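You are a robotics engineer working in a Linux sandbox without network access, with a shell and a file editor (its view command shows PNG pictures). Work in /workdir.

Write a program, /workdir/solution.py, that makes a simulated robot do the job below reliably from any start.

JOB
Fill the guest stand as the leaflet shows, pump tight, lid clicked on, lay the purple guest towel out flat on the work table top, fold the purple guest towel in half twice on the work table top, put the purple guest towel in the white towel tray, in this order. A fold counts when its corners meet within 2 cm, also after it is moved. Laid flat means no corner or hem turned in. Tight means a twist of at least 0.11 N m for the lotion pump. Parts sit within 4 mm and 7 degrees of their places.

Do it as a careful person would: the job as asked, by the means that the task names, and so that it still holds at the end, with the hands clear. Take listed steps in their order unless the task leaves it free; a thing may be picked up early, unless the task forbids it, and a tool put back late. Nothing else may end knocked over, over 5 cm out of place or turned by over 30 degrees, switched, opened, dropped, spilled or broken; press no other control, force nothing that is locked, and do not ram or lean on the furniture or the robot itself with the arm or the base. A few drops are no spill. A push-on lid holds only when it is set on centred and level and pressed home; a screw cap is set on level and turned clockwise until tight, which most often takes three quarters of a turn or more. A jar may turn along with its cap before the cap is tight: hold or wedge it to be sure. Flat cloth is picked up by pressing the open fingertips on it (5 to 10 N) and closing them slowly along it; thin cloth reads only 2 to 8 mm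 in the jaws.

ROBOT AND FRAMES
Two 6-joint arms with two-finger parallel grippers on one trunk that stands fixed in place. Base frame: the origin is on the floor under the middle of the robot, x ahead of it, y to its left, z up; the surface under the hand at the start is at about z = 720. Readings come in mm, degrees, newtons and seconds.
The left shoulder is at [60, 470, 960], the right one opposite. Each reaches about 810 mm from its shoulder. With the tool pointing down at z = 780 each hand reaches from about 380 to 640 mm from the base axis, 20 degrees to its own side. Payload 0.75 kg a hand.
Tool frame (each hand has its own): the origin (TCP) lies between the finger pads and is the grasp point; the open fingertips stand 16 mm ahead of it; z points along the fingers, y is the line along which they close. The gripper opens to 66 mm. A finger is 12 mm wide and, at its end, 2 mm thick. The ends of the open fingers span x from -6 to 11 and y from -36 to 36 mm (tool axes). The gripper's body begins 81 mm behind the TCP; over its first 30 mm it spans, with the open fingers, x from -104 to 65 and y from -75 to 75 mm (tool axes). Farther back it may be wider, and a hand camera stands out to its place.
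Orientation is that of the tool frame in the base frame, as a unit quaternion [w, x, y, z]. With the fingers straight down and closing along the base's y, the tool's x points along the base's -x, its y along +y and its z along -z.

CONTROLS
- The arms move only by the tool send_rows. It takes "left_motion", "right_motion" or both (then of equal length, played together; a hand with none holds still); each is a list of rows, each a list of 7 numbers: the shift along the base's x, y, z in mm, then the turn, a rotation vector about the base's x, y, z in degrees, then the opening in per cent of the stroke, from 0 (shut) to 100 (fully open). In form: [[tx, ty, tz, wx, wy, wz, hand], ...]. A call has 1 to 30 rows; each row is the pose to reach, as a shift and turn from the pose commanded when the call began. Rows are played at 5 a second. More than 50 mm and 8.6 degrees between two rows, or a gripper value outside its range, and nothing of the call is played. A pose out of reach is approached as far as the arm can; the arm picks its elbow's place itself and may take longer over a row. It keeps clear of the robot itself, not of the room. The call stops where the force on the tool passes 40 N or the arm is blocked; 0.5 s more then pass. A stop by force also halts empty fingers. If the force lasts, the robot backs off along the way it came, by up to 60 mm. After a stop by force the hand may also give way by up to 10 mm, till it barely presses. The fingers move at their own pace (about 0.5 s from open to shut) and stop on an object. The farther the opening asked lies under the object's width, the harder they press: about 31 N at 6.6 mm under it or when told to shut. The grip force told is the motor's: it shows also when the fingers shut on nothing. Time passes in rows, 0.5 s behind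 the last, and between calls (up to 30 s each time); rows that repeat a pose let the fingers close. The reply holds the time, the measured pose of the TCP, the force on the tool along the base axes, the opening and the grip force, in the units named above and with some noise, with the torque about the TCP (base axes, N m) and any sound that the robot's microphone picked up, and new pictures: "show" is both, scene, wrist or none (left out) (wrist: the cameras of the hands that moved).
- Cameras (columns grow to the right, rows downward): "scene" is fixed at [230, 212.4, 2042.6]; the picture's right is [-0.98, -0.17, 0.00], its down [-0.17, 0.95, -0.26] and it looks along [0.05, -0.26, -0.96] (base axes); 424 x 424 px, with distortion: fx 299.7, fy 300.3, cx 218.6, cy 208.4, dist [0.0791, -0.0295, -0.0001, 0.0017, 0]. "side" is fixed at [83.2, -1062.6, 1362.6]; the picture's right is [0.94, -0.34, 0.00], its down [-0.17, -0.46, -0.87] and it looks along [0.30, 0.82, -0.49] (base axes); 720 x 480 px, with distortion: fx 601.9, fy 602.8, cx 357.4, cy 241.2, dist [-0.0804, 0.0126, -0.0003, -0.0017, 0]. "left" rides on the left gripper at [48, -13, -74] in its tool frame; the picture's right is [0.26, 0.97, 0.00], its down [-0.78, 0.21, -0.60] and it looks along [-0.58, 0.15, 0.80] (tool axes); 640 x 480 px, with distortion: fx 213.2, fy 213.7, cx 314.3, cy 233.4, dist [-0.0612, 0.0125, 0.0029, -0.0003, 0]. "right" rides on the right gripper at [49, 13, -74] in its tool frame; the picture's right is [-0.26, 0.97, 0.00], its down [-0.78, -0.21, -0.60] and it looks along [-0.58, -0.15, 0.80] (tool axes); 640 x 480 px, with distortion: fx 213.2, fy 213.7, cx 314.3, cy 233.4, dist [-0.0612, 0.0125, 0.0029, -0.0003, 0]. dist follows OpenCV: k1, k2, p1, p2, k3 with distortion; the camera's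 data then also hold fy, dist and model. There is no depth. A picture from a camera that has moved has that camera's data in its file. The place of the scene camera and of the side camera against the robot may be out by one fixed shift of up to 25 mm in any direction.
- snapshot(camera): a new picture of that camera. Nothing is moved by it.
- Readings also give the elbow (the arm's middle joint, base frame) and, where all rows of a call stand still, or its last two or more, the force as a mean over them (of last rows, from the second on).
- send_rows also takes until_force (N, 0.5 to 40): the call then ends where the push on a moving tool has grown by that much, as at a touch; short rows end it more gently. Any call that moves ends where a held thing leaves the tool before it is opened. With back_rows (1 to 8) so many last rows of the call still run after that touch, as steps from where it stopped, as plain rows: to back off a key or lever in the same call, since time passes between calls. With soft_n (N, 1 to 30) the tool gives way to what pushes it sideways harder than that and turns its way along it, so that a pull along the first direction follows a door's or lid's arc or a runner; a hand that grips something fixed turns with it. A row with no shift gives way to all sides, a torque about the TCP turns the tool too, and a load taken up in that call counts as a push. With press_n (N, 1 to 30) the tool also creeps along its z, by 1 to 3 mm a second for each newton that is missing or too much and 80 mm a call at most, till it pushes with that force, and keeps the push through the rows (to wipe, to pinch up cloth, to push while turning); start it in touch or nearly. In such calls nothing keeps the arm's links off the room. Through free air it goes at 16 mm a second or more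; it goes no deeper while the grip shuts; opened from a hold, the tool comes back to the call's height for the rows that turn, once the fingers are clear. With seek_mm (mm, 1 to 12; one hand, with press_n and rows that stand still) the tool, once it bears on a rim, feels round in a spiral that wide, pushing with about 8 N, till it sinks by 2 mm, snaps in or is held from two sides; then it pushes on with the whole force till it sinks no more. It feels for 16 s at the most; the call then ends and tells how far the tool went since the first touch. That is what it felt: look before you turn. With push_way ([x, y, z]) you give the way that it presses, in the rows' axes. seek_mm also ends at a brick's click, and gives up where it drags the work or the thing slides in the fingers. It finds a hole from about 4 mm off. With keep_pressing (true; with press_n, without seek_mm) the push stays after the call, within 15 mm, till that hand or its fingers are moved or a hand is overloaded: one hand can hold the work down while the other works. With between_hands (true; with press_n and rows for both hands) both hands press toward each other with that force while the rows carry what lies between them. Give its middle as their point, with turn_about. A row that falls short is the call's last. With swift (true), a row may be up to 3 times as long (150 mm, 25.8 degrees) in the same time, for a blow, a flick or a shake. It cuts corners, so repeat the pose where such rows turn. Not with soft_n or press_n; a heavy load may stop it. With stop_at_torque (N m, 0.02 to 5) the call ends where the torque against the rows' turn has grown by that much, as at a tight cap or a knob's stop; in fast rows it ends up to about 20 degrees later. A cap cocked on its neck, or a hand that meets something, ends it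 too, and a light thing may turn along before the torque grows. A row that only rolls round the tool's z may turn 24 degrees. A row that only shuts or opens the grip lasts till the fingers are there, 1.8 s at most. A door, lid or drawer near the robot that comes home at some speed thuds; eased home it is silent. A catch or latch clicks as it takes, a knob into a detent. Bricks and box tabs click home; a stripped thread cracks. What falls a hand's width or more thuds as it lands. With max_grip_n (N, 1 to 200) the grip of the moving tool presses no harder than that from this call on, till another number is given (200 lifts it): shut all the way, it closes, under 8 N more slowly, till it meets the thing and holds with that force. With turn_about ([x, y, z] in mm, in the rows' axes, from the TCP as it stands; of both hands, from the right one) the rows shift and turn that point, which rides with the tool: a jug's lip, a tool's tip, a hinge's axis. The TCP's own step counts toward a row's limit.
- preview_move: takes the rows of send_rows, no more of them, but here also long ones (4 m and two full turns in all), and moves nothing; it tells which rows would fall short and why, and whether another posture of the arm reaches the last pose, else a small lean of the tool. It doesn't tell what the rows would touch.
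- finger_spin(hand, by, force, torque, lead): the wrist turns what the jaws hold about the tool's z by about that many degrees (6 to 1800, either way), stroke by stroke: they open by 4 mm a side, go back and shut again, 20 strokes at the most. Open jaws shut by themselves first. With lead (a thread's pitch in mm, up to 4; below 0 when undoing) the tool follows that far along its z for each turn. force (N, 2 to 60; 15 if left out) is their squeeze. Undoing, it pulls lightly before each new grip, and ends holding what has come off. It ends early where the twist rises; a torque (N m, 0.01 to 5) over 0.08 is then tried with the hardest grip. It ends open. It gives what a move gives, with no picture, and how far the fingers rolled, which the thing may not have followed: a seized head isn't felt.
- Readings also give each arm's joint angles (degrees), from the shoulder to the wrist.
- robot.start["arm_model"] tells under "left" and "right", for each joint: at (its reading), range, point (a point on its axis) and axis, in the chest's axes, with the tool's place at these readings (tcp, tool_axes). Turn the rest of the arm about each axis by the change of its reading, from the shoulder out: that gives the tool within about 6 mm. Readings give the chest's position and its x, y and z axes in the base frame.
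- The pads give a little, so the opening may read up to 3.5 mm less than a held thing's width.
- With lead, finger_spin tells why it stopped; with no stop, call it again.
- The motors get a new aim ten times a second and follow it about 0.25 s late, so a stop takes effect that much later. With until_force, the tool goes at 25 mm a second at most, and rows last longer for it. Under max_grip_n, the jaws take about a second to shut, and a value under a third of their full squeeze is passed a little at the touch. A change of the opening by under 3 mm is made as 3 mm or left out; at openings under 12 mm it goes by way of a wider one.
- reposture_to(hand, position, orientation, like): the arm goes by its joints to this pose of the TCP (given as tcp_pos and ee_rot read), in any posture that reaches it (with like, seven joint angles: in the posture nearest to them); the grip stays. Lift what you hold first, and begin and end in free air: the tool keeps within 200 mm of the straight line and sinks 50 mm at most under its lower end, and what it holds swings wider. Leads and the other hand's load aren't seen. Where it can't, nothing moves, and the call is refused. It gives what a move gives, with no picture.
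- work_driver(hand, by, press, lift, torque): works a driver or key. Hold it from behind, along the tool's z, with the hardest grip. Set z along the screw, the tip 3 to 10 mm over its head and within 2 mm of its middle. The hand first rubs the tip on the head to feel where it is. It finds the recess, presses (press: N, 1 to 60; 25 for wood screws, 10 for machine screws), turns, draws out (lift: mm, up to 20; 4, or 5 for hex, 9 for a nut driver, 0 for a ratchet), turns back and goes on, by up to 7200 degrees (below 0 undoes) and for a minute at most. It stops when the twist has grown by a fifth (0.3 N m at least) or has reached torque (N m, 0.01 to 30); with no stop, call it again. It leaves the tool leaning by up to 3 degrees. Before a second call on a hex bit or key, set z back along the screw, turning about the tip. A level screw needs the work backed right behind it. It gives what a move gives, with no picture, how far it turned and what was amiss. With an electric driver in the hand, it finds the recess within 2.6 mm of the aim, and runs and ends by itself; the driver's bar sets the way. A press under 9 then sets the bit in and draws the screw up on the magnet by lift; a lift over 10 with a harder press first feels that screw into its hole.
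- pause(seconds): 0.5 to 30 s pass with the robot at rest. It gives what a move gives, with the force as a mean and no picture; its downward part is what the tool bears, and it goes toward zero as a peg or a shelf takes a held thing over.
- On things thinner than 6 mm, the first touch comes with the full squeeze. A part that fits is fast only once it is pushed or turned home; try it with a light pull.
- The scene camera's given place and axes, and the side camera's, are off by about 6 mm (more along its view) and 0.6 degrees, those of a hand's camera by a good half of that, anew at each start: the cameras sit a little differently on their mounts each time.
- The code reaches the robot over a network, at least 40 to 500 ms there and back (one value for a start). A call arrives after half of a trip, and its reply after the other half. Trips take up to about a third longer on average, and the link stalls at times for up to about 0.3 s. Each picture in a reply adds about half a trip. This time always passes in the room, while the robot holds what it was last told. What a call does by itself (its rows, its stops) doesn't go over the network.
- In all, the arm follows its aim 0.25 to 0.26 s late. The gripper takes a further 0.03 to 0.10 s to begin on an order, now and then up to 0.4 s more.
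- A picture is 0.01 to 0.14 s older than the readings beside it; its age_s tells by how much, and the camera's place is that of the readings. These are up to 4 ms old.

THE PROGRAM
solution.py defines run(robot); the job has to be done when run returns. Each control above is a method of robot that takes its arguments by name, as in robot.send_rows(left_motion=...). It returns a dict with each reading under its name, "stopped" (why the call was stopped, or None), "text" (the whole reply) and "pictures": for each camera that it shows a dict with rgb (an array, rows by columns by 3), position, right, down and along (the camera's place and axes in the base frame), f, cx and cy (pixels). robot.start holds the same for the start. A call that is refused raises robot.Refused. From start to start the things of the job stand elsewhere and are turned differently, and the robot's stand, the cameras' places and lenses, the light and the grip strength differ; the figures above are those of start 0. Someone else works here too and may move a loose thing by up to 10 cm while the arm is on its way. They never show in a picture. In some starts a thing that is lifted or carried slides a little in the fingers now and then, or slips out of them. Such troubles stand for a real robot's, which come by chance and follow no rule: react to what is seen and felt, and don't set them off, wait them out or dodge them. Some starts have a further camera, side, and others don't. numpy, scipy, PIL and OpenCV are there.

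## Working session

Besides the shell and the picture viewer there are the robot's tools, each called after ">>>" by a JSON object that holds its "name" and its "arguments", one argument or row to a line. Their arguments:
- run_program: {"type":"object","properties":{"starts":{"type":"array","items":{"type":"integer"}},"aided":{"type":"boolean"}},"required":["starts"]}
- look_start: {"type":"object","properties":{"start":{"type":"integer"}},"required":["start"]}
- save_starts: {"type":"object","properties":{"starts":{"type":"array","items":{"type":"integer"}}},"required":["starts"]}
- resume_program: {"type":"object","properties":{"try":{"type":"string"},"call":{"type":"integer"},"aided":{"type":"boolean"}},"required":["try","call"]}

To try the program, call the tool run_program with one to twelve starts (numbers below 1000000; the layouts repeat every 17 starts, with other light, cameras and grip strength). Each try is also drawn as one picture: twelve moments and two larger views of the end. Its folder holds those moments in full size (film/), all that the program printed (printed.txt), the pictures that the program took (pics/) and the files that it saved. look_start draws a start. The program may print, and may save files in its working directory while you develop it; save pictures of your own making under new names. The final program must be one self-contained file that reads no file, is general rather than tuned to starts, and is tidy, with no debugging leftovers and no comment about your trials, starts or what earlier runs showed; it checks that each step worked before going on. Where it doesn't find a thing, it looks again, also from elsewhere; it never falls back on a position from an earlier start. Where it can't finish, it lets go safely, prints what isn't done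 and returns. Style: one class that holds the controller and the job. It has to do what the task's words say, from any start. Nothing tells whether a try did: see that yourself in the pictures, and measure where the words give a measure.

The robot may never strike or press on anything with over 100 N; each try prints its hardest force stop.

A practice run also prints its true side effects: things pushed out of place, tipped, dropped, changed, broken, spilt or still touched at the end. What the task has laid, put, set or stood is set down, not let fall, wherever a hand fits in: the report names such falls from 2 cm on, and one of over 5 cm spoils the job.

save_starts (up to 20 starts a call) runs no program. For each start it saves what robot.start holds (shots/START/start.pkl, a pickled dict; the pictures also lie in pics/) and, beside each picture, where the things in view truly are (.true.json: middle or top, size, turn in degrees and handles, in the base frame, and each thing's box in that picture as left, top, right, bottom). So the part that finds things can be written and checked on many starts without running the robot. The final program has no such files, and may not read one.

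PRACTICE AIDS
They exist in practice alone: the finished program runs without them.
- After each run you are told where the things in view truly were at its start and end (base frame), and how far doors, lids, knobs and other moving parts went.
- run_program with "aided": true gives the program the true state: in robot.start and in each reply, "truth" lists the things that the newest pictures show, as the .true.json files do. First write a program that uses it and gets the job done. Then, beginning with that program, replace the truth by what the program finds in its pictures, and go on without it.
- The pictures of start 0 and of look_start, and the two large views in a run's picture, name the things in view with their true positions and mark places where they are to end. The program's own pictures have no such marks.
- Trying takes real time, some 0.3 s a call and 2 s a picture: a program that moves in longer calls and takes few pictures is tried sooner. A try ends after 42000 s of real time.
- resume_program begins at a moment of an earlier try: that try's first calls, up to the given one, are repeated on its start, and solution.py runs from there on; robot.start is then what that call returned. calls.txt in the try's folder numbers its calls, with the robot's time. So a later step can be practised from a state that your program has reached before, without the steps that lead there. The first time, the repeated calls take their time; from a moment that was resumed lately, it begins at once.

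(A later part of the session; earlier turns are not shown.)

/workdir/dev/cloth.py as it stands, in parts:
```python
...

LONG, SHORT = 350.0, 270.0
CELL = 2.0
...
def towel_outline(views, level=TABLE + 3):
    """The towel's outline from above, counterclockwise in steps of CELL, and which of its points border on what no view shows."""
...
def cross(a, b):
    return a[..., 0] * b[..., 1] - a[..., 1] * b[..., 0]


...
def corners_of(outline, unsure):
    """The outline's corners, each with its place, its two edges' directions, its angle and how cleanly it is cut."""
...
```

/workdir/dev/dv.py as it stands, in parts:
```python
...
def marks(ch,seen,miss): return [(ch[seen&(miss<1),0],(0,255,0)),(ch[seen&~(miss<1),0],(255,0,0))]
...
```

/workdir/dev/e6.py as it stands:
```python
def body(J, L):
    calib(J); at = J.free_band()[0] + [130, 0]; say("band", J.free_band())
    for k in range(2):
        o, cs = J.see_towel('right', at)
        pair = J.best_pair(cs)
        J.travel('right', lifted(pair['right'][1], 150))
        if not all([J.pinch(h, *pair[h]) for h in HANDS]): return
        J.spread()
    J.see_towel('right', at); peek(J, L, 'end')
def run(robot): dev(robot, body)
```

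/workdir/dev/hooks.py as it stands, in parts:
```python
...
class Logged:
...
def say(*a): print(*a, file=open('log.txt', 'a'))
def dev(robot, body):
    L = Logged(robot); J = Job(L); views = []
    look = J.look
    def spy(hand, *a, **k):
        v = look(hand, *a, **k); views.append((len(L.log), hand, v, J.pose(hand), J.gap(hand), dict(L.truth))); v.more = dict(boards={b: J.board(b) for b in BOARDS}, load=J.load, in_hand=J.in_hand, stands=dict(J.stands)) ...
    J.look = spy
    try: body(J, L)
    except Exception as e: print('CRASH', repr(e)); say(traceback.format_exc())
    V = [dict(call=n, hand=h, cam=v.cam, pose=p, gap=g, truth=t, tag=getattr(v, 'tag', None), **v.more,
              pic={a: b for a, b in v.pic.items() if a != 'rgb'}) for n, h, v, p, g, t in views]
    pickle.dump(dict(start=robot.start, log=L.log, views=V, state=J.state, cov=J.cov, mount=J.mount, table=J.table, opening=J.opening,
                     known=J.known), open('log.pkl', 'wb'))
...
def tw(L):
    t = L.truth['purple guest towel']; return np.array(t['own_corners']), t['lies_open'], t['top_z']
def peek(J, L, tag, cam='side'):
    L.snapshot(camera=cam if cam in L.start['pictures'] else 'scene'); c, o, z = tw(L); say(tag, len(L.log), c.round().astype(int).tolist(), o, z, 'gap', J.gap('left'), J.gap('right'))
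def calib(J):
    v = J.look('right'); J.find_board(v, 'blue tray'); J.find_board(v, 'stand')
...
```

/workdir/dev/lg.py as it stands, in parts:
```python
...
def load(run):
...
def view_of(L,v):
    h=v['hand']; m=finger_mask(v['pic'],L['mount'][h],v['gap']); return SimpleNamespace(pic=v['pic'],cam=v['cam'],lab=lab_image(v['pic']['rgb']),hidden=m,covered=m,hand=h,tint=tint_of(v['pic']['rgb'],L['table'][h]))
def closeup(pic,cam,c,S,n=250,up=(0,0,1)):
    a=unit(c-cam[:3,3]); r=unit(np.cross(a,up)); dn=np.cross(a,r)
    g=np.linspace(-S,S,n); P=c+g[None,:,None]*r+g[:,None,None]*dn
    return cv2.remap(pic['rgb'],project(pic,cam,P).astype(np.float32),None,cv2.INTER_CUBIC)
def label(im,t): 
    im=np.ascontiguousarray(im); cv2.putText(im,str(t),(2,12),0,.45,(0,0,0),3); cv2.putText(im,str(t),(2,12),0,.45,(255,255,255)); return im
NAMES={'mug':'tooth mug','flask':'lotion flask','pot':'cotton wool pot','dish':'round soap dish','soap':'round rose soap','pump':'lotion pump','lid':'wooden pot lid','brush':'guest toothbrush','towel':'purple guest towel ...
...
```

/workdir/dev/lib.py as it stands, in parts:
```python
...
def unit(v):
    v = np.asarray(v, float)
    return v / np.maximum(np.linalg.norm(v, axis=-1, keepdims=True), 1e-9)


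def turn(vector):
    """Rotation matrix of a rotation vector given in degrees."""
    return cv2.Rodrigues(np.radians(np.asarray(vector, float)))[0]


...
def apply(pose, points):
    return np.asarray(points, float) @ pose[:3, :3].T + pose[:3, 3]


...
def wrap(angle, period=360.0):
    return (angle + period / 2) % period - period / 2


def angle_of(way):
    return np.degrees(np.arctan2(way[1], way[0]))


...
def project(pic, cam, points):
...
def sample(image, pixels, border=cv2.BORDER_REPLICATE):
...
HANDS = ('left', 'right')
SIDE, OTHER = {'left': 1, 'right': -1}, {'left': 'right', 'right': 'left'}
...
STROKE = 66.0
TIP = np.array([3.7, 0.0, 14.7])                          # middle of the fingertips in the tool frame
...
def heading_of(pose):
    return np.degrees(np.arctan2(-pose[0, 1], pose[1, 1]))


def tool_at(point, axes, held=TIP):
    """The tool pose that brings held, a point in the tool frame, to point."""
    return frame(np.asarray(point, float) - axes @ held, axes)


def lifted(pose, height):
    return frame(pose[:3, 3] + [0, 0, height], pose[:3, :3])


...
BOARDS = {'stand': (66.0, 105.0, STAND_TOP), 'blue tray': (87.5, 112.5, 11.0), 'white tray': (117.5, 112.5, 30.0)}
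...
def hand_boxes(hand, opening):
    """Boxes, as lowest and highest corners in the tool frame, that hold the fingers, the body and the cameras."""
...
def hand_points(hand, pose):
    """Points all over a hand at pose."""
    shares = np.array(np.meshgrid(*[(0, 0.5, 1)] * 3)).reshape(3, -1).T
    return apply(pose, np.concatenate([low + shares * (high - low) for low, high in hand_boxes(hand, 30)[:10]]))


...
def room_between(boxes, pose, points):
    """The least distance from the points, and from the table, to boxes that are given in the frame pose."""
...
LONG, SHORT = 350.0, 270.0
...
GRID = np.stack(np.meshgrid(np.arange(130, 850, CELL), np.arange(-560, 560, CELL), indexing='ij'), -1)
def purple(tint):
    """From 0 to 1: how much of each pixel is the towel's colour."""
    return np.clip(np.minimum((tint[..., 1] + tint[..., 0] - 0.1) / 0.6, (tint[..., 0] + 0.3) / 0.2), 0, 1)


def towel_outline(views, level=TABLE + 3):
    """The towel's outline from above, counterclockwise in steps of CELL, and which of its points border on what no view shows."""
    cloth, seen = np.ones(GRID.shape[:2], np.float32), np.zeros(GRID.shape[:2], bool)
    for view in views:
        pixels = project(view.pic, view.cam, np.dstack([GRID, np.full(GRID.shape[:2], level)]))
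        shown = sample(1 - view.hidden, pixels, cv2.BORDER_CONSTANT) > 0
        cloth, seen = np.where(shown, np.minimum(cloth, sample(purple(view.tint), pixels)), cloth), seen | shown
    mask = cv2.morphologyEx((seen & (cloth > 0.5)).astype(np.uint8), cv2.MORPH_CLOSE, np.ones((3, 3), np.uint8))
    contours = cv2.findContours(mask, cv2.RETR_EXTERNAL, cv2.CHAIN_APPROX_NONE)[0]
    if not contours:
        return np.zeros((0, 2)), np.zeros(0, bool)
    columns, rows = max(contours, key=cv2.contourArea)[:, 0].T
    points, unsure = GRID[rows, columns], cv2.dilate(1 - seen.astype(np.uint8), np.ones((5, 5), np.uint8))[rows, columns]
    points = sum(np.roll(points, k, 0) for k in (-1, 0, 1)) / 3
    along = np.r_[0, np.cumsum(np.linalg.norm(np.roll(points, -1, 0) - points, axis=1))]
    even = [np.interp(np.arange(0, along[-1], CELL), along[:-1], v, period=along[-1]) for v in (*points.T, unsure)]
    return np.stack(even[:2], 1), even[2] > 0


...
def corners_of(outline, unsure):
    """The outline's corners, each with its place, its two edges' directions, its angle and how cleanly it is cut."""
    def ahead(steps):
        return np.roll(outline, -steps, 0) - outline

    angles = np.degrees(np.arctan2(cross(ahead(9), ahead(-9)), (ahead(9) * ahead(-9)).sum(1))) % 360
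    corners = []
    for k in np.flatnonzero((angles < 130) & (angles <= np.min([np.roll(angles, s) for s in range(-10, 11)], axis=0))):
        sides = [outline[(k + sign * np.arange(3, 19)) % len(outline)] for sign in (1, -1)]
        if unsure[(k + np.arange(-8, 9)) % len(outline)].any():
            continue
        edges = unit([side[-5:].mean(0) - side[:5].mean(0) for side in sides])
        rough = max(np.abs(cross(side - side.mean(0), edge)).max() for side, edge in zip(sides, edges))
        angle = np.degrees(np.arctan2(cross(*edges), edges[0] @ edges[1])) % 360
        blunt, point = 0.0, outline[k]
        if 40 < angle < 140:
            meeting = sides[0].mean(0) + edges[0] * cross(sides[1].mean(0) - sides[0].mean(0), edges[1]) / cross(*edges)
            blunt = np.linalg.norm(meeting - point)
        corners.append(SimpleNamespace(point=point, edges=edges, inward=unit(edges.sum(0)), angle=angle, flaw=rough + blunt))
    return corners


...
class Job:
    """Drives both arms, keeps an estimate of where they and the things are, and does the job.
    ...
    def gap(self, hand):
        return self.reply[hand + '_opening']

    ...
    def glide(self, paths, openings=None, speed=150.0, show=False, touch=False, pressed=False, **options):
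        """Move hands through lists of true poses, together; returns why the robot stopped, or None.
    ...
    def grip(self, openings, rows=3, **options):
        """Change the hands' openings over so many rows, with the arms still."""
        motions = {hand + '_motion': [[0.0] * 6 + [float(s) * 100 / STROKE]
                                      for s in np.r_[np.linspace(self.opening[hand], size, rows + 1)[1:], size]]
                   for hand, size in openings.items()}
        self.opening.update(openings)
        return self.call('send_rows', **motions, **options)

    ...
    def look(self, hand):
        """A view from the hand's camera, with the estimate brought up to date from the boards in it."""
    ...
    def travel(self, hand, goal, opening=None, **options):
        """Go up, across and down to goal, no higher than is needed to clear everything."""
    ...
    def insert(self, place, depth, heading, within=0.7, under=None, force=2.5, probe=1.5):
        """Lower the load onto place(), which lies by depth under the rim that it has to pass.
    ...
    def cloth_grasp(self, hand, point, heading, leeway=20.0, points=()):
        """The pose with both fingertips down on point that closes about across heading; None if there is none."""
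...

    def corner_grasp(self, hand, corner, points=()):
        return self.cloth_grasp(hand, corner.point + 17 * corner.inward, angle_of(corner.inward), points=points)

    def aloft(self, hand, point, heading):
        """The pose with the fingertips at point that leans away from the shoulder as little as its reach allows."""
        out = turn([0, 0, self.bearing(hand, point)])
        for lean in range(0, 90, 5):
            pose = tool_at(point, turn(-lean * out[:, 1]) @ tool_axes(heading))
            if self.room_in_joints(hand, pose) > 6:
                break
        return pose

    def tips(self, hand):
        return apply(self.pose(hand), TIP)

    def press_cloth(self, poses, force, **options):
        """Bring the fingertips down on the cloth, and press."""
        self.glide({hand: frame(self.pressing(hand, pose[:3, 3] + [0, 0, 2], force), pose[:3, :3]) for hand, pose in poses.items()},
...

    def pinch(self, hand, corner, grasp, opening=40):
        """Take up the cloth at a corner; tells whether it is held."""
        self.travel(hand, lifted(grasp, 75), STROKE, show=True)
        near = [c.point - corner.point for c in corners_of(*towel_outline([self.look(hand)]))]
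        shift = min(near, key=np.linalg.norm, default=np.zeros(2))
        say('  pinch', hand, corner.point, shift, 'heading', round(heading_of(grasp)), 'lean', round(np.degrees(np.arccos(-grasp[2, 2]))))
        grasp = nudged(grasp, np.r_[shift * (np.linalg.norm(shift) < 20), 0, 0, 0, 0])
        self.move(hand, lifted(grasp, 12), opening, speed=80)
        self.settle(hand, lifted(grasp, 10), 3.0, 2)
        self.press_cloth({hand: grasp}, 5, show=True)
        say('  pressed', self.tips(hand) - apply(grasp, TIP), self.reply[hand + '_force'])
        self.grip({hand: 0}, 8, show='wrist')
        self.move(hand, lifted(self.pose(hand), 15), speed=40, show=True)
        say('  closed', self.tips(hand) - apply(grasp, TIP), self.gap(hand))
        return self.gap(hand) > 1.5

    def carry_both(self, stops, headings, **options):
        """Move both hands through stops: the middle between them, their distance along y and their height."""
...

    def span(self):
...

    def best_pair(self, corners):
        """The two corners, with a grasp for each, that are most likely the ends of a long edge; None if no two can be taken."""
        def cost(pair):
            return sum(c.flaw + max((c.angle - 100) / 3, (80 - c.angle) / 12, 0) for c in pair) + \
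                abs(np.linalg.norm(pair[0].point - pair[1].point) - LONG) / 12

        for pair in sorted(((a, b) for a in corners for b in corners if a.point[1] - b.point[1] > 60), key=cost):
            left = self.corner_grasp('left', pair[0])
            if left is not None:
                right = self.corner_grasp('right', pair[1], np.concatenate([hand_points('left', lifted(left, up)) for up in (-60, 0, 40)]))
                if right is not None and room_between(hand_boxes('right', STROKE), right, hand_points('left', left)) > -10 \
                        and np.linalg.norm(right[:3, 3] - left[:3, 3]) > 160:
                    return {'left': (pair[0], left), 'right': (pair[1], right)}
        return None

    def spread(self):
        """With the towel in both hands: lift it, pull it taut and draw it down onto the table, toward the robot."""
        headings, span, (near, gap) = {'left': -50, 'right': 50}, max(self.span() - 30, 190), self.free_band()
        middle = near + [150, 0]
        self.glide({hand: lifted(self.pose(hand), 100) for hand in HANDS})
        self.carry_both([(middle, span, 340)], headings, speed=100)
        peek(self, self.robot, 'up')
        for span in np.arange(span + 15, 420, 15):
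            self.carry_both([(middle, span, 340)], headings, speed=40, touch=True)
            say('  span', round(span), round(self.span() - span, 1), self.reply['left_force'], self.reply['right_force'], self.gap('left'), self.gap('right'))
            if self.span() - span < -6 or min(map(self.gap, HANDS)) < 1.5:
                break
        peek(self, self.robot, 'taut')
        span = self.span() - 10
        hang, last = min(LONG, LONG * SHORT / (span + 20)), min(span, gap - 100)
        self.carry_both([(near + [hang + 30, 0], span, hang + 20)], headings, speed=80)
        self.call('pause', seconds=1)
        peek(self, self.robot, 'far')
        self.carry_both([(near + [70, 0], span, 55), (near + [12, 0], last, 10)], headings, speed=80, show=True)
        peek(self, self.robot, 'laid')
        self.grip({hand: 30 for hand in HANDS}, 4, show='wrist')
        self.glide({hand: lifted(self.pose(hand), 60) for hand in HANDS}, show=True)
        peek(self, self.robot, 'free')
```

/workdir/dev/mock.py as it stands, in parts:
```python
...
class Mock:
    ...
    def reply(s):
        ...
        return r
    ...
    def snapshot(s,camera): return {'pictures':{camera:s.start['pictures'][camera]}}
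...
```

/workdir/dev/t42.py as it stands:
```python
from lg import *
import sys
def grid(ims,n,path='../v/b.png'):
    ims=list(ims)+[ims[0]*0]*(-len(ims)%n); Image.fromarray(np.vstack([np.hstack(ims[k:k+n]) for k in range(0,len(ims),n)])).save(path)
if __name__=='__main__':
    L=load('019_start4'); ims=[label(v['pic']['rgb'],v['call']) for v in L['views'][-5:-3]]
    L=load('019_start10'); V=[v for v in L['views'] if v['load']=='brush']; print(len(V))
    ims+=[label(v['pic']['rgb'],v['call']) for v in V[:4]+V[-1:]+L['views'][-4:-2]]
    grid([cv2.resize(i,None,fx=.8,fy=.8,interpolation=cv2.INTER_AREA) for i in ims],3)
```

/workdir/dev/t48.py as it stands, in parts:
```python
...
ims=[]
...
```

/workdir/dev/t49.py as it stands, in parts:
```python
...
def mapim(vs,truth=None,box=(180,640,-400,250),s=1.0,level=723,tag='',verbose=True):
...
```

```bash
cd /workdir/dev && cat ../runs/025_start0/log.txt | grep -v "span [12]" | cut -c1-200; cat > t50.py <<'E'
from t49 import *
def maps(run,s=.8,box=(200,660,-360,240)):
    L=load(run); ims=[]; V=L['views']
    for k,v in enumerate(V):
        if v['tag']:
            vs=V[k+1-v['tag']:k+1]; ims.append(mapim([view_of(L,u) for u in vs],v['truth'].get('purple guest towel',{}).get('own_corners'),box,s,tag='%s %d x%d'%(run,v['call'],v['tag'])))
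    return ims
if __name__=='__main__': grid([i for r in sys.argv[1].split(',') for i in maps(r)[int(sys.argv[2]) if len(sys.argv)>2 else 0:]],int(sys.argv[3]) if len(sys.argv)>3 else 3,'../v/a.png')
E
python3 t50.py 025_start0; python3 t48.py 025_start0 side all .5 6
```

```text
band (array([270. , -58.6]), np.float64(430.53614735809333))
outline 0.3 [([569, -52], 61, 8), ([347, 22], 24, 3), ([344, -183], 84, 3)]
  pinch left [346.8  22.4] [-3.8  2.1] heading -21 lean 0
  pressed [-1.4  1.8 -1. ] [-3.9, 5.5, 0.7]
  closed [-0.2  0.6 14.1] 2.3
  pinch right [ 344.3 -182.6] [ 0.4 -2.8] heading 29 lean 0
  pressed [ 0.4 -0.7  0.8] [-2.3, -2.1, 10.8]
  closed [-1.2  1.9 15. ] 5.3
up 22 [[411, 50, 1062], [460, -94, 823], [410, -159, 1066], [478, 38, 897]] 0.16 1105.0 gap 2.3 5.3
  span 310 0.9 [0.3, 0.2, -1.1] [5.7, 3.3, 2.8] 2.3 5.3
  span 325 1.7 [-1.9, 1.8, -2.4] [-1.7, -1.6, -2.3] 2.3 5.3
  span 340 2.5 [-4.7, 4.9, -3.4] [-1.9, -1.7, -2.6] 2.3 5.3
  span 355 1.0 [7.5, -8.0, 4.8] [0.7, 0.6, -0.1] 2.3 5.3
  span 370 0.9 [3.3, -2.6, 3.6] [1.1, 2.2, -0.4] 2.3 5.3
  span 385 0.8 [6.1, -5.9, 4.4] [-0.1, 0.7, -1.6] 2.3 5.3
  span 400 0.5 [8.4, -7.5, 5.2] [-1.6, -0.1, -1.5] 2.3 5.3
  span 415 -1.6 [6.2, -5.7, 5.1] [0.0, 0.8, -0.2] 2.3 5.3
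taut 38 [[407, 159, 1063], [431, -106, 856], [411, -269, 1067], [458, 28, 903]] 0.22 1099.0 gap 2.3 5.3
far 41 [[511, 156, 964], [533, -104, 758], [514, -263, 972], [560, 31, 805]] 0.22 1002.0 gap 2.3 5.3
laid 43 [[276, 123, 729], [511, -117, 723], [272, -241, 733], [478, 23, 730]] 0.48 766.0 gap 2.3 5.3
free 46 [[271, 123, 723], [511, -116, 723], [278, -258, 727], [478, 23, 730]] 0.55 754.0 gap 29.4 30.1
outline 0.51 [([285, -262], 41, 14), ([335, -231], 188, 6), ([501, -119], 102, 2), ([473, 15], 93, 3), ([287, 142], 43, 20)]
  pinch left [473.   14.6] [4.4 9.5] heading -2 lean 16
  pressed [ 1.1 -0.3  3.3] [-3.9, 4.7, 3.8]
  closed [-0.6 -3.6 20.3] 4.1
  pinch right [ 284.5 -261.8] [11.6 -2.9] heading 59 lean 0
  pressed [-0.8 -1.3 -1.2] [-2.9, -2.5, 16.7]
  closed [-7.3  4.9 12.7] 4.1
up 64 [[424, 130, 826], [441, -217, 832], [411, -203, 1080], [428, 69, 1066]] 0.2 1083.0 gap 3.9 3.9
  span 308 -1.2 [-5.3, 5.2, -5.3] [-1.6, -0.2, -1.9] 3.9 3.9
  span 323 -8.4 [-5.1, 3.4, -5.4] [-2.0, 2.1, -2.6] 3.9 3.9
taut 68 [[420, 131, 821], [451, -215, 830], [411, -220, 1078], [424, 87, 1062]] 0.14 1081.0 gap 3.9 3.9
far 71 [[601, 121, 780], [633, -225, 805], [580, -216, 1043], [594, 87, 1034]] 0.16 1053.0 gap 3.9 3.9
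laid 74 [[502, 141, 723], [531, -215, 723], [278, -219, 745], [303, 78, 737]] 0.86 748.0 gap 3.9 3.9
free 77 [[488, 143, 723], [533, -212, 723], [280, -228, 742], [262, 94, 758]] 0.87 758.0 gap 29.7 29.7
outline 0.89 [([274, -236], 62, 8), ([525, -213], 97, 3), ([489, 138], 92, 4), ([247, 100], 81, 4)]
end 82 [[488, 143, 723], [533, -212, 723], [280, -228, 742], [262, 94, 758]] 0.87 758.0 gap 63.7 65.8
11
```

View /workdir/v/b.png

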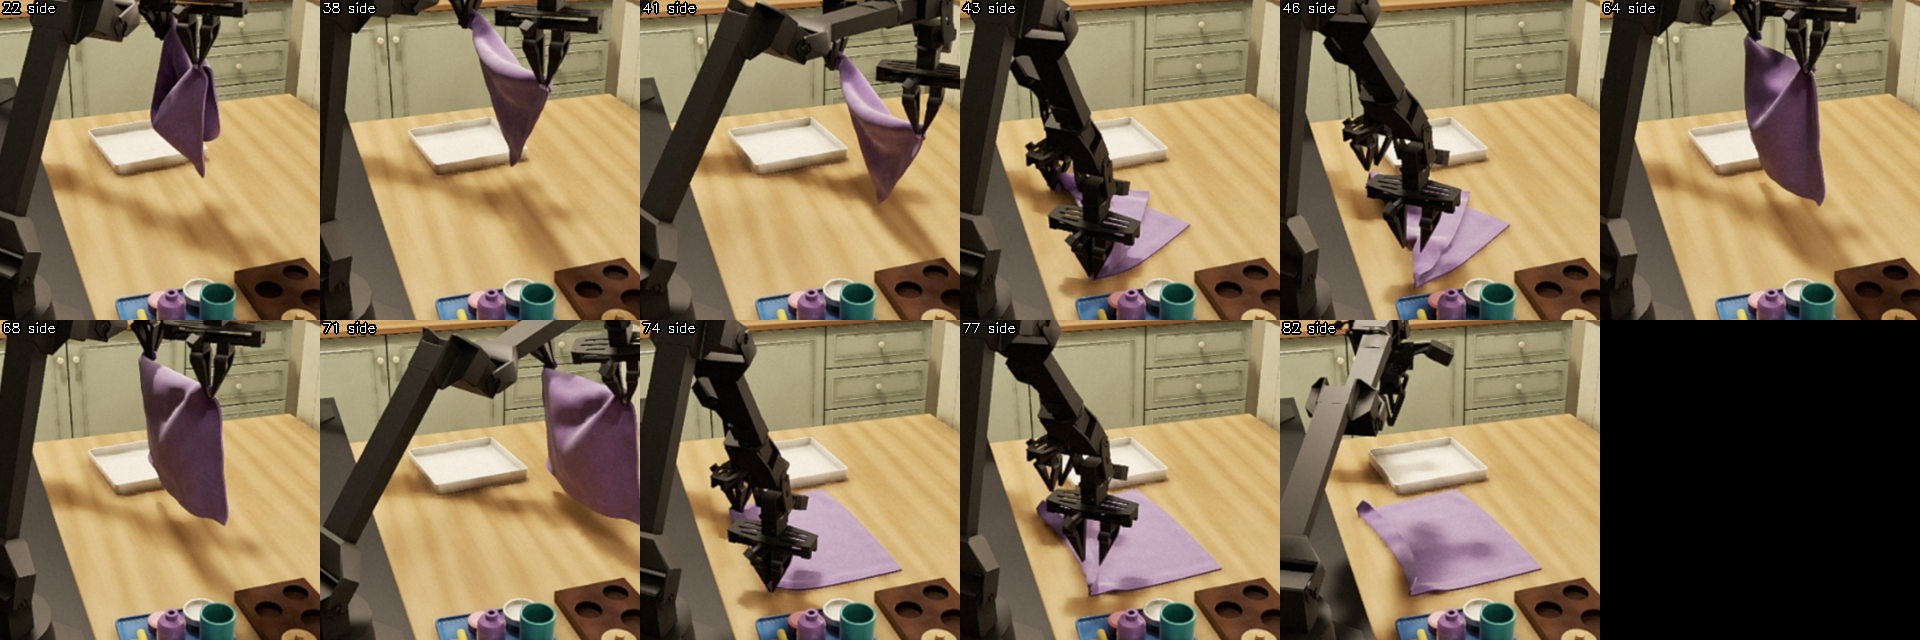

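View /workdir/v/a.png

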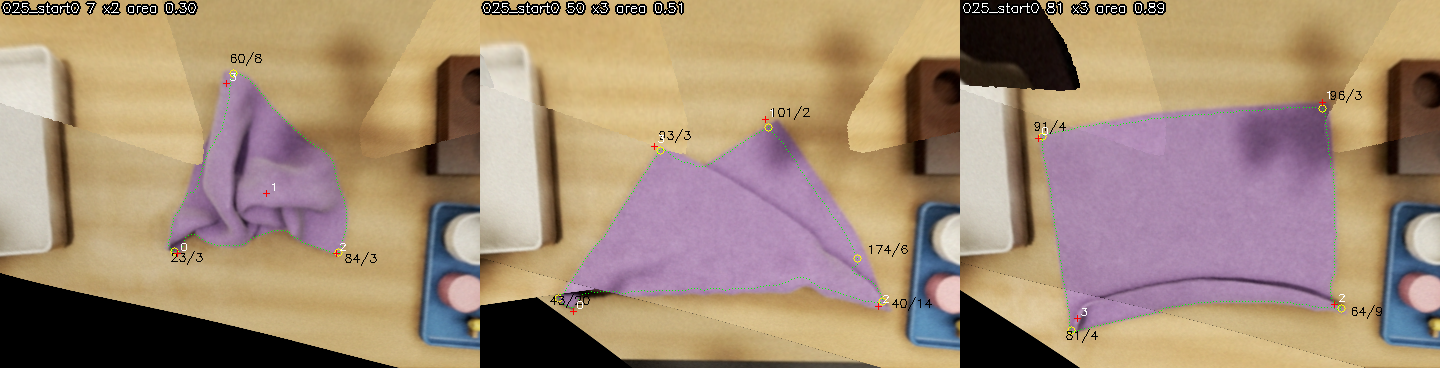

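```bash
cd /workdir/dev
cat > build.py <<'E'
import sys,os,pickle,base64
parts=['core.py','arms.py','shapes.py','things.py','cloth.py','job_base.py','job_stand.py','job_towel.py','job_main.py']
os.chdir('/workdir/dev')
src=''.join(open(p).read() for p in parts if os.path.exists(p))
open('lib.py','w').write(src)
if len(sys.argv)>1:
    saved='SAVED = None\n'
    if len(sys.argv)>2:
        run,n=sys.argv[2].split(':'); saved='SAVED = %r\n'%base64.b64encode(pickle.load(open(f'../runs/{run}/marks.pkl','rb'))[int(n)])
    tail='' if sys.argv[1]=='final' else open('hooks.py').read()+saved+open(sys.argv[1]).read()
    open('../solution.py','w').write(src+tail)
E
python3 - <<'E'
h=open('hooks.py').read()
h=h.replace("    L = Logged(robot); J = Job(L); views = []\n","""    L = Logged(robot); views = []; L.marks, L.first, L.side = {}, 0, 'side' in robot.start['pictures']
    if SAVED:
        import base64; d, L.first, L.side, L.truth = pickle.loads(base64.b64decode(SAVED)); J = Job.__new__(Job); J.__dict__.update(d, robot=L)
    else: J = Job(L)
""")
h=h.replace("    V = [dict(call=n","    pickle.dump(L.marks, open('marks.pkl', 'wb'))\n    V = [dict(call=n")
h=h.replace("""    L.snapshot(camera=cam if cam in L.start['pictures'] else 'scene'); c, o, z = tw(L); say(tag, len(L.log), c.round().astype(int).tolist(), o, z, 'gap', J.gap('left'), J.gap('right'))
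""","""    L.snapshot(camera=cam if L.side else 'scene'); c, o, z = tw(L); say(tag, len(L.log), '(%d)' % mark(J, L), c.round().astype(int).tolist(), o, z, 'gap', J.gap('left'), J.gap('right'))
def mark(J, L):
    d = {k: v for k, v in J.__dict__.items() if k not in ('robot', 'look')}; d['fresh'] = {}; d['reply'] = {k: v for k, v in J.reply.items() if k != 'pictures'}
    n = L.first + len(L.log); L.marks[n] = pickle.dumps((d, n, L.side, L.truth)); return n
""")
open('hooks.py','w').write(h)
s=open('cloth.py').read()
a=s.index("    cloth, seen = np.ones"); b=s.index("    contours = ")
s=s[:a]+'''    cloth, weight = np.zeros((2, *GRID.shape[:2]))
    for view in views:
        points = np.dstack([GRID, np.full(GRID.shape[:2], level)])
        pixels = project(view.pic, view.cam, points)
        steep = unit(view.cam[:3, 3] - points)[..., 2] ** 12 * (sample(1 - view.hidden, pixels, cv2.BORDER_CONSTANT) > 0)
        cloth, weight = cloth + steep * sample(purple(view.tint), pixels), weight + steep
    seen = weight > 0.6 ** 12
    mask = cv2.morphologyEx((seen & (cloth > weight / 2)).astype(np.uint8), cv2.MORPH_CLOSE, np.ones((3, 3), np.uint8))
'''+s[b:]
s=s.replace('''            blunt = np.linalg.norm(meeting - point)
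''','''            blunt = np.linalg.norm(meeting - point)
            point = meeting if blunt < 6 else point
''')
s=s.replace("        corners.append(SimpleNamespace(","        if angle < 135:\n            corners.append(SimpleNamespace(")
open('cloth.py','w').write(s)
s=open('job_towel.py').read()
a=s.index("    def corner_grasp"); b=s.index("    def aloft")
s=s[:a]+'''    def corner_grasp(self, hand, corner, toward, points=()):
        """A grasp and an opening for a corner: on the hem that leads toward a point if it lies clean, else round its tip."""
        if abs(corner.angle - 90) < 20 and corner.flaw < 7:
            along, across = sorted(corner.edges, key=lambda edge: edge @ (corner.point - toward))
            grasp = self.cloth_grasp(hand, corner.point + 11 * along + 7 * across, angle_of(along), 10, points)
            if grasp is not None:
                return grasp, 26
        return self.cloth_grasp(hand, corner.point + 17 * corner.inward, angle_of(corner.inward), 25, points), 40

'''+s[b:]
s=s.replace('''            left = self.corner_grasp('left', pair[0])
            if left is not None:
                right = self.corner_grasp('right', pair[1], np.concatenate([hand_points('left', lifted(left, up)) for up in (-60, 0, 40)]))
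                if right is not None and room_between(hand_boxes('right', STROKE), right, hand_points('left', left)) > -10 \\
                        and np.linalg.norm(right[:3, 3] - left[:3, 3]) > 160:
                    return {'left': (pair[0], left), 'right': (pair[1], right)}
''','''            left = self.corner_grasp('left', pair[0], pair[1].point)
            if left[0] is not None and np.linalg.norm(pair[0].point - pair[1].point) > 170:
                taken = np.concatenate([hand_points('left', lifted(left[0], up)) for up in (-60, 0, 40)])
                right = self.corner_grasp('right', pair[1], pair[0].point, taken)
                if right[0] is not None:
                    return {'left': (pair[0], *left), 'right': (pair[1], *right)}
''')
s=s.replace("def pinch(self, hand, corner, grasp, opening=40):","def pinch(self, hand, corner, grasp, opening):")
s=s.replace("headings, span, (near, gap) = {'left': -50, 'right': 50},","headings, span, (near, gap) = {'left': -90, 'right': 90},")
s=s.replace("span = self.span() - 10\n","span = self.span() - 4\n").replace("hang, last = min(LONG, LONG * SHORT / (span + 20)), min(span, gap - 100)","hang, last = min(LONG, LONG * SHORT / (span + 30)), min(span, max(gap - 100, LONG - 15))")
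s=s.replace("self.carry_both([(near + [hang + 30, 0], span, hang + 20)]","self.carry_both([(near + [hang + 20, 0], span, hang + 15)]")
s=s.replace("(near + [70, 0], span, 55), (near + [12, 0], last, 10)]","(near + [65, 0], span, 45), (near + [15, 0], last, 9)]")
open('job_towel.py','w').write(s)
E
sed -i 's/for k in range(2):/for k in range(3):/; s/        pair = J.best_pair(cs)/        peek(J, L, "seen"); pair = J.best_pair(cs)/' e6.py; python3 build.py e6.py; python3 mock.py 0 | tail -3
```

```text
TypeError: 'NoneType' object is not subscriptable
```

>>> {"name": "run_program", "arguments": {
  "starts": [0],
  "aided": true
}}

```text
start 0: the program ran to its end; ended at 226 s after 95 calls; force stops 0; side effects: guest towel purple is still touched; picture: runs/026_start0/film.png
truly, at the start (base frame, mm): guest stand middle [510.0, -390.0, 745.0], turned -90.0 degrees; round soap dish middle [369.0, -325.0, 739.0], turned -94.0 degrees; round rose soap middle [304.0, -321.0, 736.0], turned -94.0 degrees; tooth mug middle [365.0, -398.0, 763.0], turned -94.0 degrees; guest toothbrush middle [263.0, -408.0, 736.0], turned -4.0 degrees; lotion flask middle [301.0, -378.0, 763.0], turned -94.0 degrees; cotton wool pot middle [302.0, -439.0, 745.0], turned -94.0 degrees; lotion pump middle [351.0, -479.0, 759.0], turned -94.0 degrees; wooden pot lid middle [478.0, -442.0, 756.0], turned -90.0 degrees; purple guest towel middle [426.0, -70.0, 739.0], its own corners [[344.0, 19.0, 724.0], [419.0, -93.0, 723.0], [344.0, -180.0, 723.0], [556.0, -42.0, 723.0]], 30% lying open; work table top top [600.0, -38.0, 720.0], turned -90.0 degrees; guest towel tray top [456.0, 278.0, 725.0], turned -85.0 degrees; toiletries tray middle [317.0, -397.0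, 745.0], turned -94.0 degrees; white towel tray middle [456.0, 278.0, 735.0], turned -85.0 degrees
truly, at the end (base frame, mm): guest stand middle [510.0, -390.0, 745.0], turned -90.0 degrees; round soap dish middle [369.0, -325.0, 739.0], turned -94.0 degrees; round rose soap middle [304.0, -321.0, 736.0], turned -94.0 degrees; tooth mug middle [365.0, -398.0, 763.0], turned -94.0 degrees; guest toothbrush middle [263.0, -408.0, 736.0], turned -4.0 degrees; lotion flask middle [301.0, -378.0, 763.0], turned -94.0 degrees; cotton wool pot middle [302.0, -439.0, 745.0], turned -94.0 degrees; lotion pump middle [351.0, -479.0, 759.0], turned -94.0 degrees; wooden pot lid middle [478.0, -442.0, 756.0], turned -90.0 degrees; purple guest towel middle [388.0, -64.0, 723.0], its own corners [[528.0, 88.0, 743.0], [506.0, -249.0, 723.0], [235.0, -230.0, 723.0], [269.0, 120.0, 726.0]], 99% lying open; work table top top [600.0, -38.0, 720.0], turned -90.0 degrees; guest towel tray top [456.0, 278.0, 725.0], turned -85.0 degrees; white towel tray middle [456.0, 278.0, 735.0], turned -85.0 degrees; toiletries tray middle [317.0, -397.0, 745.0], turned -94.0 degrees; guest stand leaflet middle [872.0, -249.0, 853.0], turned -94.0 degrees
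```

```bash
cd /workdir/dev && cat ../runs/026_start0/log.txt | grep -v "span [12]" | cut -c1-170 | tail -42; python3 t50.py 026_start0; python3 t48.py 026_start0 side all .5 6
```

```text
  pinch left [346.4  11.2] [-4.4 16.7] heading -21 lean 0
  pressed [-1.1  1.2 -1.7] [3.2, -3.5, 3.0]
  closed [-0.   2.4 15.3] 2.8
  pinch right [ 340.9 -192.9] [1.5 5.5] heading 70 lean 8
  pressed [1.1 0.3 1.4] [-1.4, 0.3, 10.4]
  closed [ 3.9 -0.2 16.3] 2.5
up 22 (22) [[425, 48, 1065], [430, -81, 816], [423, -156, 1061], [469, 46, 900]] 0.16 1105.0 gap 2.8 2.3
  span 310 -4.2 [-3.1, 2.8, -3.6] [1.2, 1.1, 0.1] 2.8 2.3
  span 325 -5.9 [11.8, -12.2, 6.2] [-0.1, -0.5, -1.0] 2.8 2.3
  span 340 -5.5 [3.5, -3.9, 0.5] [-0.4, -0.9, -1.1] 2.8 2.3
  span 355 -4.0 [2.5, -2.8, 2.5] [2.8, 1.2, 1.3] 2.8 2.3
  span 370 -6.2 [-0.3, 0.1, -4.3] [2.6, 1.9, 0.9] 2.8 2.3
taut 35 (35) [[418, 131, 1053], [441, -112, 835], [425, -235, 1062], [485, 43, 876]] 0.29 1084.0 gap 2.8 2.3
far 38 (38) [[530, 129, 980], [561, -101, 756], [536, -231, 978], [597, 53, 805]] 0.29 1014.0 gap 2.8 2.3
laid 40 (40) [[291, 125, 729], [514, -120, 723], [298, -235, 731], [492, 40, 746]] 0.45 759.0 gap 2.8 2.5
free 43 (43) [[279, 131, 723], [513, -121, 723], [329, -258, 725], [501, 36, 730]] 0.5 753.0 gap 30.1 30.1
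outline 0.51 [([324, -270], 89, 12), ([510, -133], 97, 3), ([498, 29], 91, 3), ([273, 126], 57, 14)]
seen 49 (49) [[279, 131, 723], [513, -121, 723], [329, -258, 725], [501, 36, 730]] 0.5 753.0 gap 65.5 64.2
  pinch left [498.2  29.3] [2.6 8. ] heading -93 lean 24
  pressed [ 3.4 -1.9  5.1] [-4.0, 4.0, 7.2]
  closed [ 1.9 -4.5 22.3] 2.1
  pinch right [ 324.4 -269.9] [-0.3  7.9] heading 72 lean 0
  pressed [-1.5 -1.1  1.6] [-4.5, -3.7, 19.3]
  closed [-1.4 -0.9 16. ] 4.1
up 63 (63) [[441, 115, 797], [425, -225, 831], [427, -215, 1067], [418, 81, 1057]] 0.25 1067.0 gap 1.8 4.1
  span 303 6.1 [-6.2, 6.7, -6.3] [2.8, 0.7, 0.5] 1.8 4.1
  span 318 4.7 [-4.0, 3.8, -3.2] [-1.0, -0.6, -2.1] 1.8 4.1
  span 333 2.4 [-2.8, 3.4, -5.3] [-0.3, 1.1, -0.4] 1.8 4.1
  span 348 -2.9 [-9.2, 6.8, -6.7] [0.7, 2.3, 0.0] 1.8 4.1
  span 363 -12.7 [9.4, -13.4, 5.0] [1.0, 4.2, 0.2] 1.8 4.1
taut 69 (69) [[415, 108, 791], [407, -238, 831], [423, -242, 1070], [413, 111, 1051]] 0.13 1070.0 gap 1.8 4.1
far 72 (72) [[527, 111, 723], [532, -236, 757], [546, -238, 996], [536, 109, 979]] 0.14 996.0 gap 1.8 4.1
laid 74 (74) [[530, 105, 723], [504, -251, 723], [293, -246, 737], [303, 102, 727]] 0.83 740.0 gap 2.1 4.1
free 77 (77) [[530, 105, 723], [503, -251, 723], [227, -224, 723], [258, 112, 726]] 0.99 727.0 gap 30.4 29.9
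outline 1.03 [([225, -231], 87, 3), ([499, -265], 94, 3), ([530, 95], 95, 2), ([263, 108], 97, 5)]
seen 84 (84) [[530, 105, 723], [503, -251, 723], [227, -224, 723], [258, 112, 726]] 0.99 727.0 gap 64.4 65.8
  pinch left [530.   95.2] [ 1.1 11.4] heading -90 lean 16
  pressed [ 1.9 -1.7  3.5] [5.4, -4.1, 4.8]
  closed [ 3.1 -5.5 22.7] 2.3
  pinch right [ 499.2 -264.6] [0.  3.5] heading 80 lean 0
  pressed [-0.3  0.7  0.7] [-2.5, -1.3, 8.7]
  closed [ 1.6  1.  15.5] 0.0
13
```

View /workdir/v/a.png

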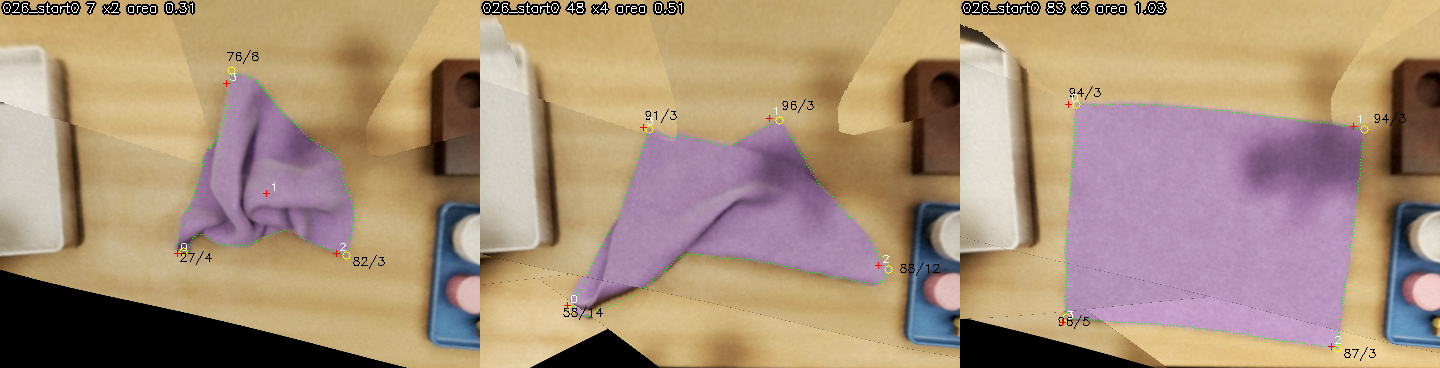

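```bash
cd /workdir/dev && cat > t51.py <<'E'
from t42 import *
def tipviews(run,sel,S=45,n=260):
    L=load(run); ims=[]
    for k,l in enumerate(L['log']):
        for c,p in l['reply']['pictures'].items():
            if c in HANDS and k+1 in sel:
                m=L['mount'][c]; ims.append(label(closeup(p,m,TIP+[0,0,0],S,n,(-1,0,0)),f'{k+1} {c}'))
    return ims
if __name__=='__main__':
    a,b=map(int,sys.argv[2].split('-')); grid(tipviews(sys.argv[1],range(a,b+1)),int(sys.argv[3]) if len(sys.argv)>3 else 6)
E
python3 t51.py 026_start0 85-95 5; python3 - <<'E'
import sys; sys.path.insert(0,'/workdir/dev')
from lg import *
L=load('026_start0')
for v in L['views']:
    T=v['truth']; s=''
    for b in BOARDS:
        t=T.get(NAMES[b])
        if t: s+=' %s %s'%(b[:5],np.round(np.r_[v['boards'][b][:2,3]-t['centre'][:2],wrap(heading_of(v['boards'][b])-t['yaw']-90,90)],1))
    print(v['call'],v['hand'],v['cam'][:3,3].round(),s)
print(L['state'][:30].reshape(2,15).round(1)); print(np.sqrt(np.diag(L['cov']))[:30].reshape(2,15).round(1))
E
```

```text
0 right [ 299. -354. 1120.]  stand [-510.  390.    0.] blue  [-317.  397.    4.] white [-456. -278.   -5.]
1 right [ 310. -389.  989.]  stand [-5.6 -8.4 -3.3] blue  [-5.6  3.4 -3.5] white [-456. -278.   -5.]
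2 right [ 503. -398.  944.]  stand [-6.  -6.4 -2.6] blue  [-6.   3.2 -2.8] white [-456. -278.   -5.]
3 left [420. 280. 986.]  stand [-6.  -6.4 -2.6] blue  [-6.   3.2 -2.8] white [-456. -278.   -5.]
4 left [423. 146. 955.]  stand [-6.  -6.4 -2.6] blue  [-6.   3.2 -2.8] white [ 0.2 -0.2 -0.9]
6 right [ 392.  -65. 1041.]  stand [-5.3 -9.2 -1.2] blue  [-5.6 -1.8 -1.5] white [ 1.4  4.2 -0.8]
7 right [ 365.  -67. 1037.]  stand [ -5.1 -11.9  -0.5] blue  [-4.8 -6.7 -0.8] white [ 1.8 10.1 -0.8]
10 left [313.  10. 892.]  stand [ -4.9 -12.4  -0.6] blue  [-4.7 -6.9 -0.8] white [ 3.4  8.9 -0.6]
15 right [ 315. -231.  882.]  stand [ -4.9 -12.4  -0.6] blue  [-4.7 -6.9 -0.8] white [ 3.4  8.9 -0.6]
45 right [ 363.  -55. 1041.]  stand [ -4.4 -12.7  -0.7] blue  [-4.8 -5.4 -1. ] white [ 2.3  9.4 -0.8]
46 right [ 277.    4. 1045.]  stand [ -4.3 -12.6  -0.7] blue  [-4.7 -5.4 -0.9] white [ 3.9  8.1 -0.6]
47 right [ 139.  105. 1025.]  stand [ -4.3 -12.6  -0.7] blue  [-4.7 -5.4 -0.9] white [ 3.9  8.1 -0.6]
48 right [ 206.   35. 1043.]  stand [ -4.2 -12.6  -0.7] blue  [-4.5 -5.3 -0.9] white [ 7.5  5.4 -0.4]
51 left [481.  98. 868.]  stand [ -4.3 -11.3  -0.7] blue  [-4.6 -4.3 -0.9] white [ 7.   6.3 -0.3]
56 right [ 298. -292.  891.]  stand [ -4.1 -10.4  -0.8] blue  [-4.8 -4.6 -0.9] white [ 7.1  6.3 -0.4]
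79 right [ 370.  -62. 1042.]  stand [ -4.9 -11.3  -0.9] blue  [-4.8 -4.2 -0.9] white [ 7.1 10.5 -0.7]
80 right [ 364.  -61. 1039.]  stand [ -5.1 -12.1  -1. ] blue  [-4.7 -4.  -1. ] white [ 2.6 10.1 -0.7]
81 right [ 346.  -42. 1039.]  stand [ -5.3 -11.8  -1. ] blue  [-4.9 -3.7 -1. ] white [ 3.4  8.7 -0.7]
82 right [ 329.  -10. 1041.]  stand [ -5.3 -12.   -1. ] blue  [-4.8 -3.8 -1.1] white [ 4.1  8.2 -0.8]
83 right [ 162.   79. 1043.]  stand [ -5.3 -12.   -1. ] blue  [-4.8 -3.8 -1.1] white [ 4.1  8.2 -0.8]
86 left [510. 154. 868.]  stand [ -5.3 -12.   -1. ] blue  [-4.8 -3.7 -1.1] white [ 4.1  8.2 -0.8]
91 right [ 468. -295.  889.]  stand [ -4.8 -10.8  -0.8] blue  [-4.4 -3.3 -1. ] white [ 3.6  9.  -0.8]
[[ 0.4 -0.7  0.2  1.6  0.3  1.3  5.  11.7 -4.7 -0.1 -0.   0.1 -0.   0.  -0. ]
 [ 0.8  0.2 -0.3 -4.5 -1.  -1.4 -9.2 -0.2 -1.4 -0.  -1.5  0.7 -0.1  0.  -0.1]]
[[0.7 0.6 1.  0.2 0.9 0.5 6.4 4.8 5.5 1.2 1.2 1.2 0.3 0.3 0.3]
 [0.5 0.2 0.3 0.1 0.3 0.2 4.5 4.4 1.8 1.1 1.1 1.  0.3 0.3 0.3]]
```

View /workdir/v/b.png

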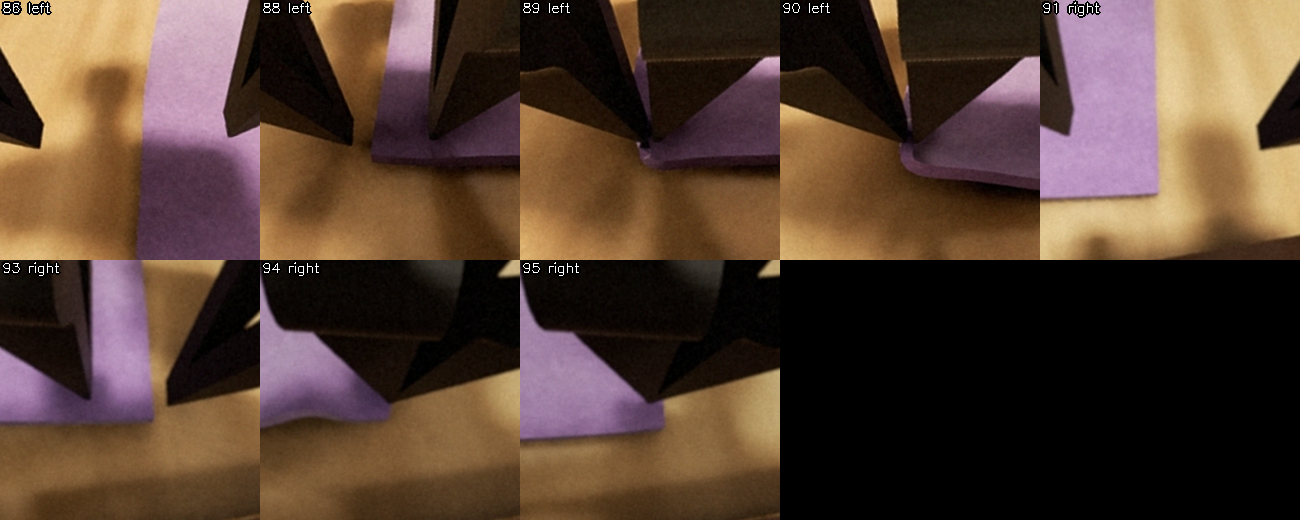

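```bash
cd /workdir/dev
sed -i 's/LONG, SHORT = 350.0, 270.0/LONG, SHORT = 355.0, 275.0/' cloth.py
cat > e7.py <<'E'
def body(J, L):
    P = {'left': np.array([530., 106]), 'right': np.array([499., -261])}
    V = [('A', -6, 20, 5, 0), ('B', -6, 20, 11, 0), ('C', -6, 20, 5, 7), ('D', 4, 28, 7, 0), ('E', -8, 32, 7, 0), ('F', 4, 40, 7, 0), ('G', -8, 32, 7, 5), ('H', -6, 20, 5, -5)]
    for hand in HANDS: J.travel(hand, lifted(J.cloth_grasp(hand, P[hand], 90 * -SIDE[hand], 5), 75), STROKE, show=True)
    for name, a, b, force, tilt in V * 2:
        G = {}
        for hand in HANDS:
            c = min(corners_of(*towel_outline([J.look(hand)])), key=lambda c: np.linalg.norm(c.point - P[hand])); P[hand] = c.point
            along, across = sorted(c.edges, key=lambda e: -abs(e[1]))
            g = J.cloth_grasp(hand, c.point + 11 * along + (a + b) / 2 * across, angle_of(along), 5)
            G[hand] = tool_at(apply(g, TIP), turn(-tilt * np.cross([0, 0, 1], np.r_[across, 0])) @ g[:3, :3])
        J.glide({h: lifted(G[h], 10) for h in HANDS}, {h: b - a for h in HANDS}, speed=80)
        J.press_cloth(G, force); f = [J.reply[h + '_force'][2] for h in HANDS]; e = [(J.tips(h) - apply(G[h], TIP)).round(1).tolist() for h in HANDS]
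        J.grip({h: 0 for h in HANDS}, int((b - a) / 4.3)); J.grip({h: 0 for h in HANDS}, 1, show='wrist')
        J.glide({h: lifted(G[h], 28) for h in HANDS}, speed=50, show=True); g = [J.gap(h) for h in HANDS]; up = tw(L)[0][:2].round().astype(int).tolist()
        J.glide({h: lifted(G[h], 6) for h in HANDS}, speed=50); J.grip({h: 34 for h in HANDS}, 3)
        J.glide({h: lifted(G[h], 75) for h in HANDS}, {h: STROKE for h in HANDS}, show=True)
        say(name, len(L.log), 'gap', g, 'force', f, e, up, tw(L)[0][:2].round().astype(int).tolist(), tw(L)[1])
def run(robot): dev(robot, body)
E
python3 build.py e7.py 026_start0:84; grep -c . ../runs/026_start0/calls.txt; sed -n 83,86p ../runs/026_start0/calls.txt | cut -c1-100
```

```text
95
83 198.6 s send_rows
84 198.8 s snapshot
85 203.2 s send_rows
86 207.8 s send_rows
```

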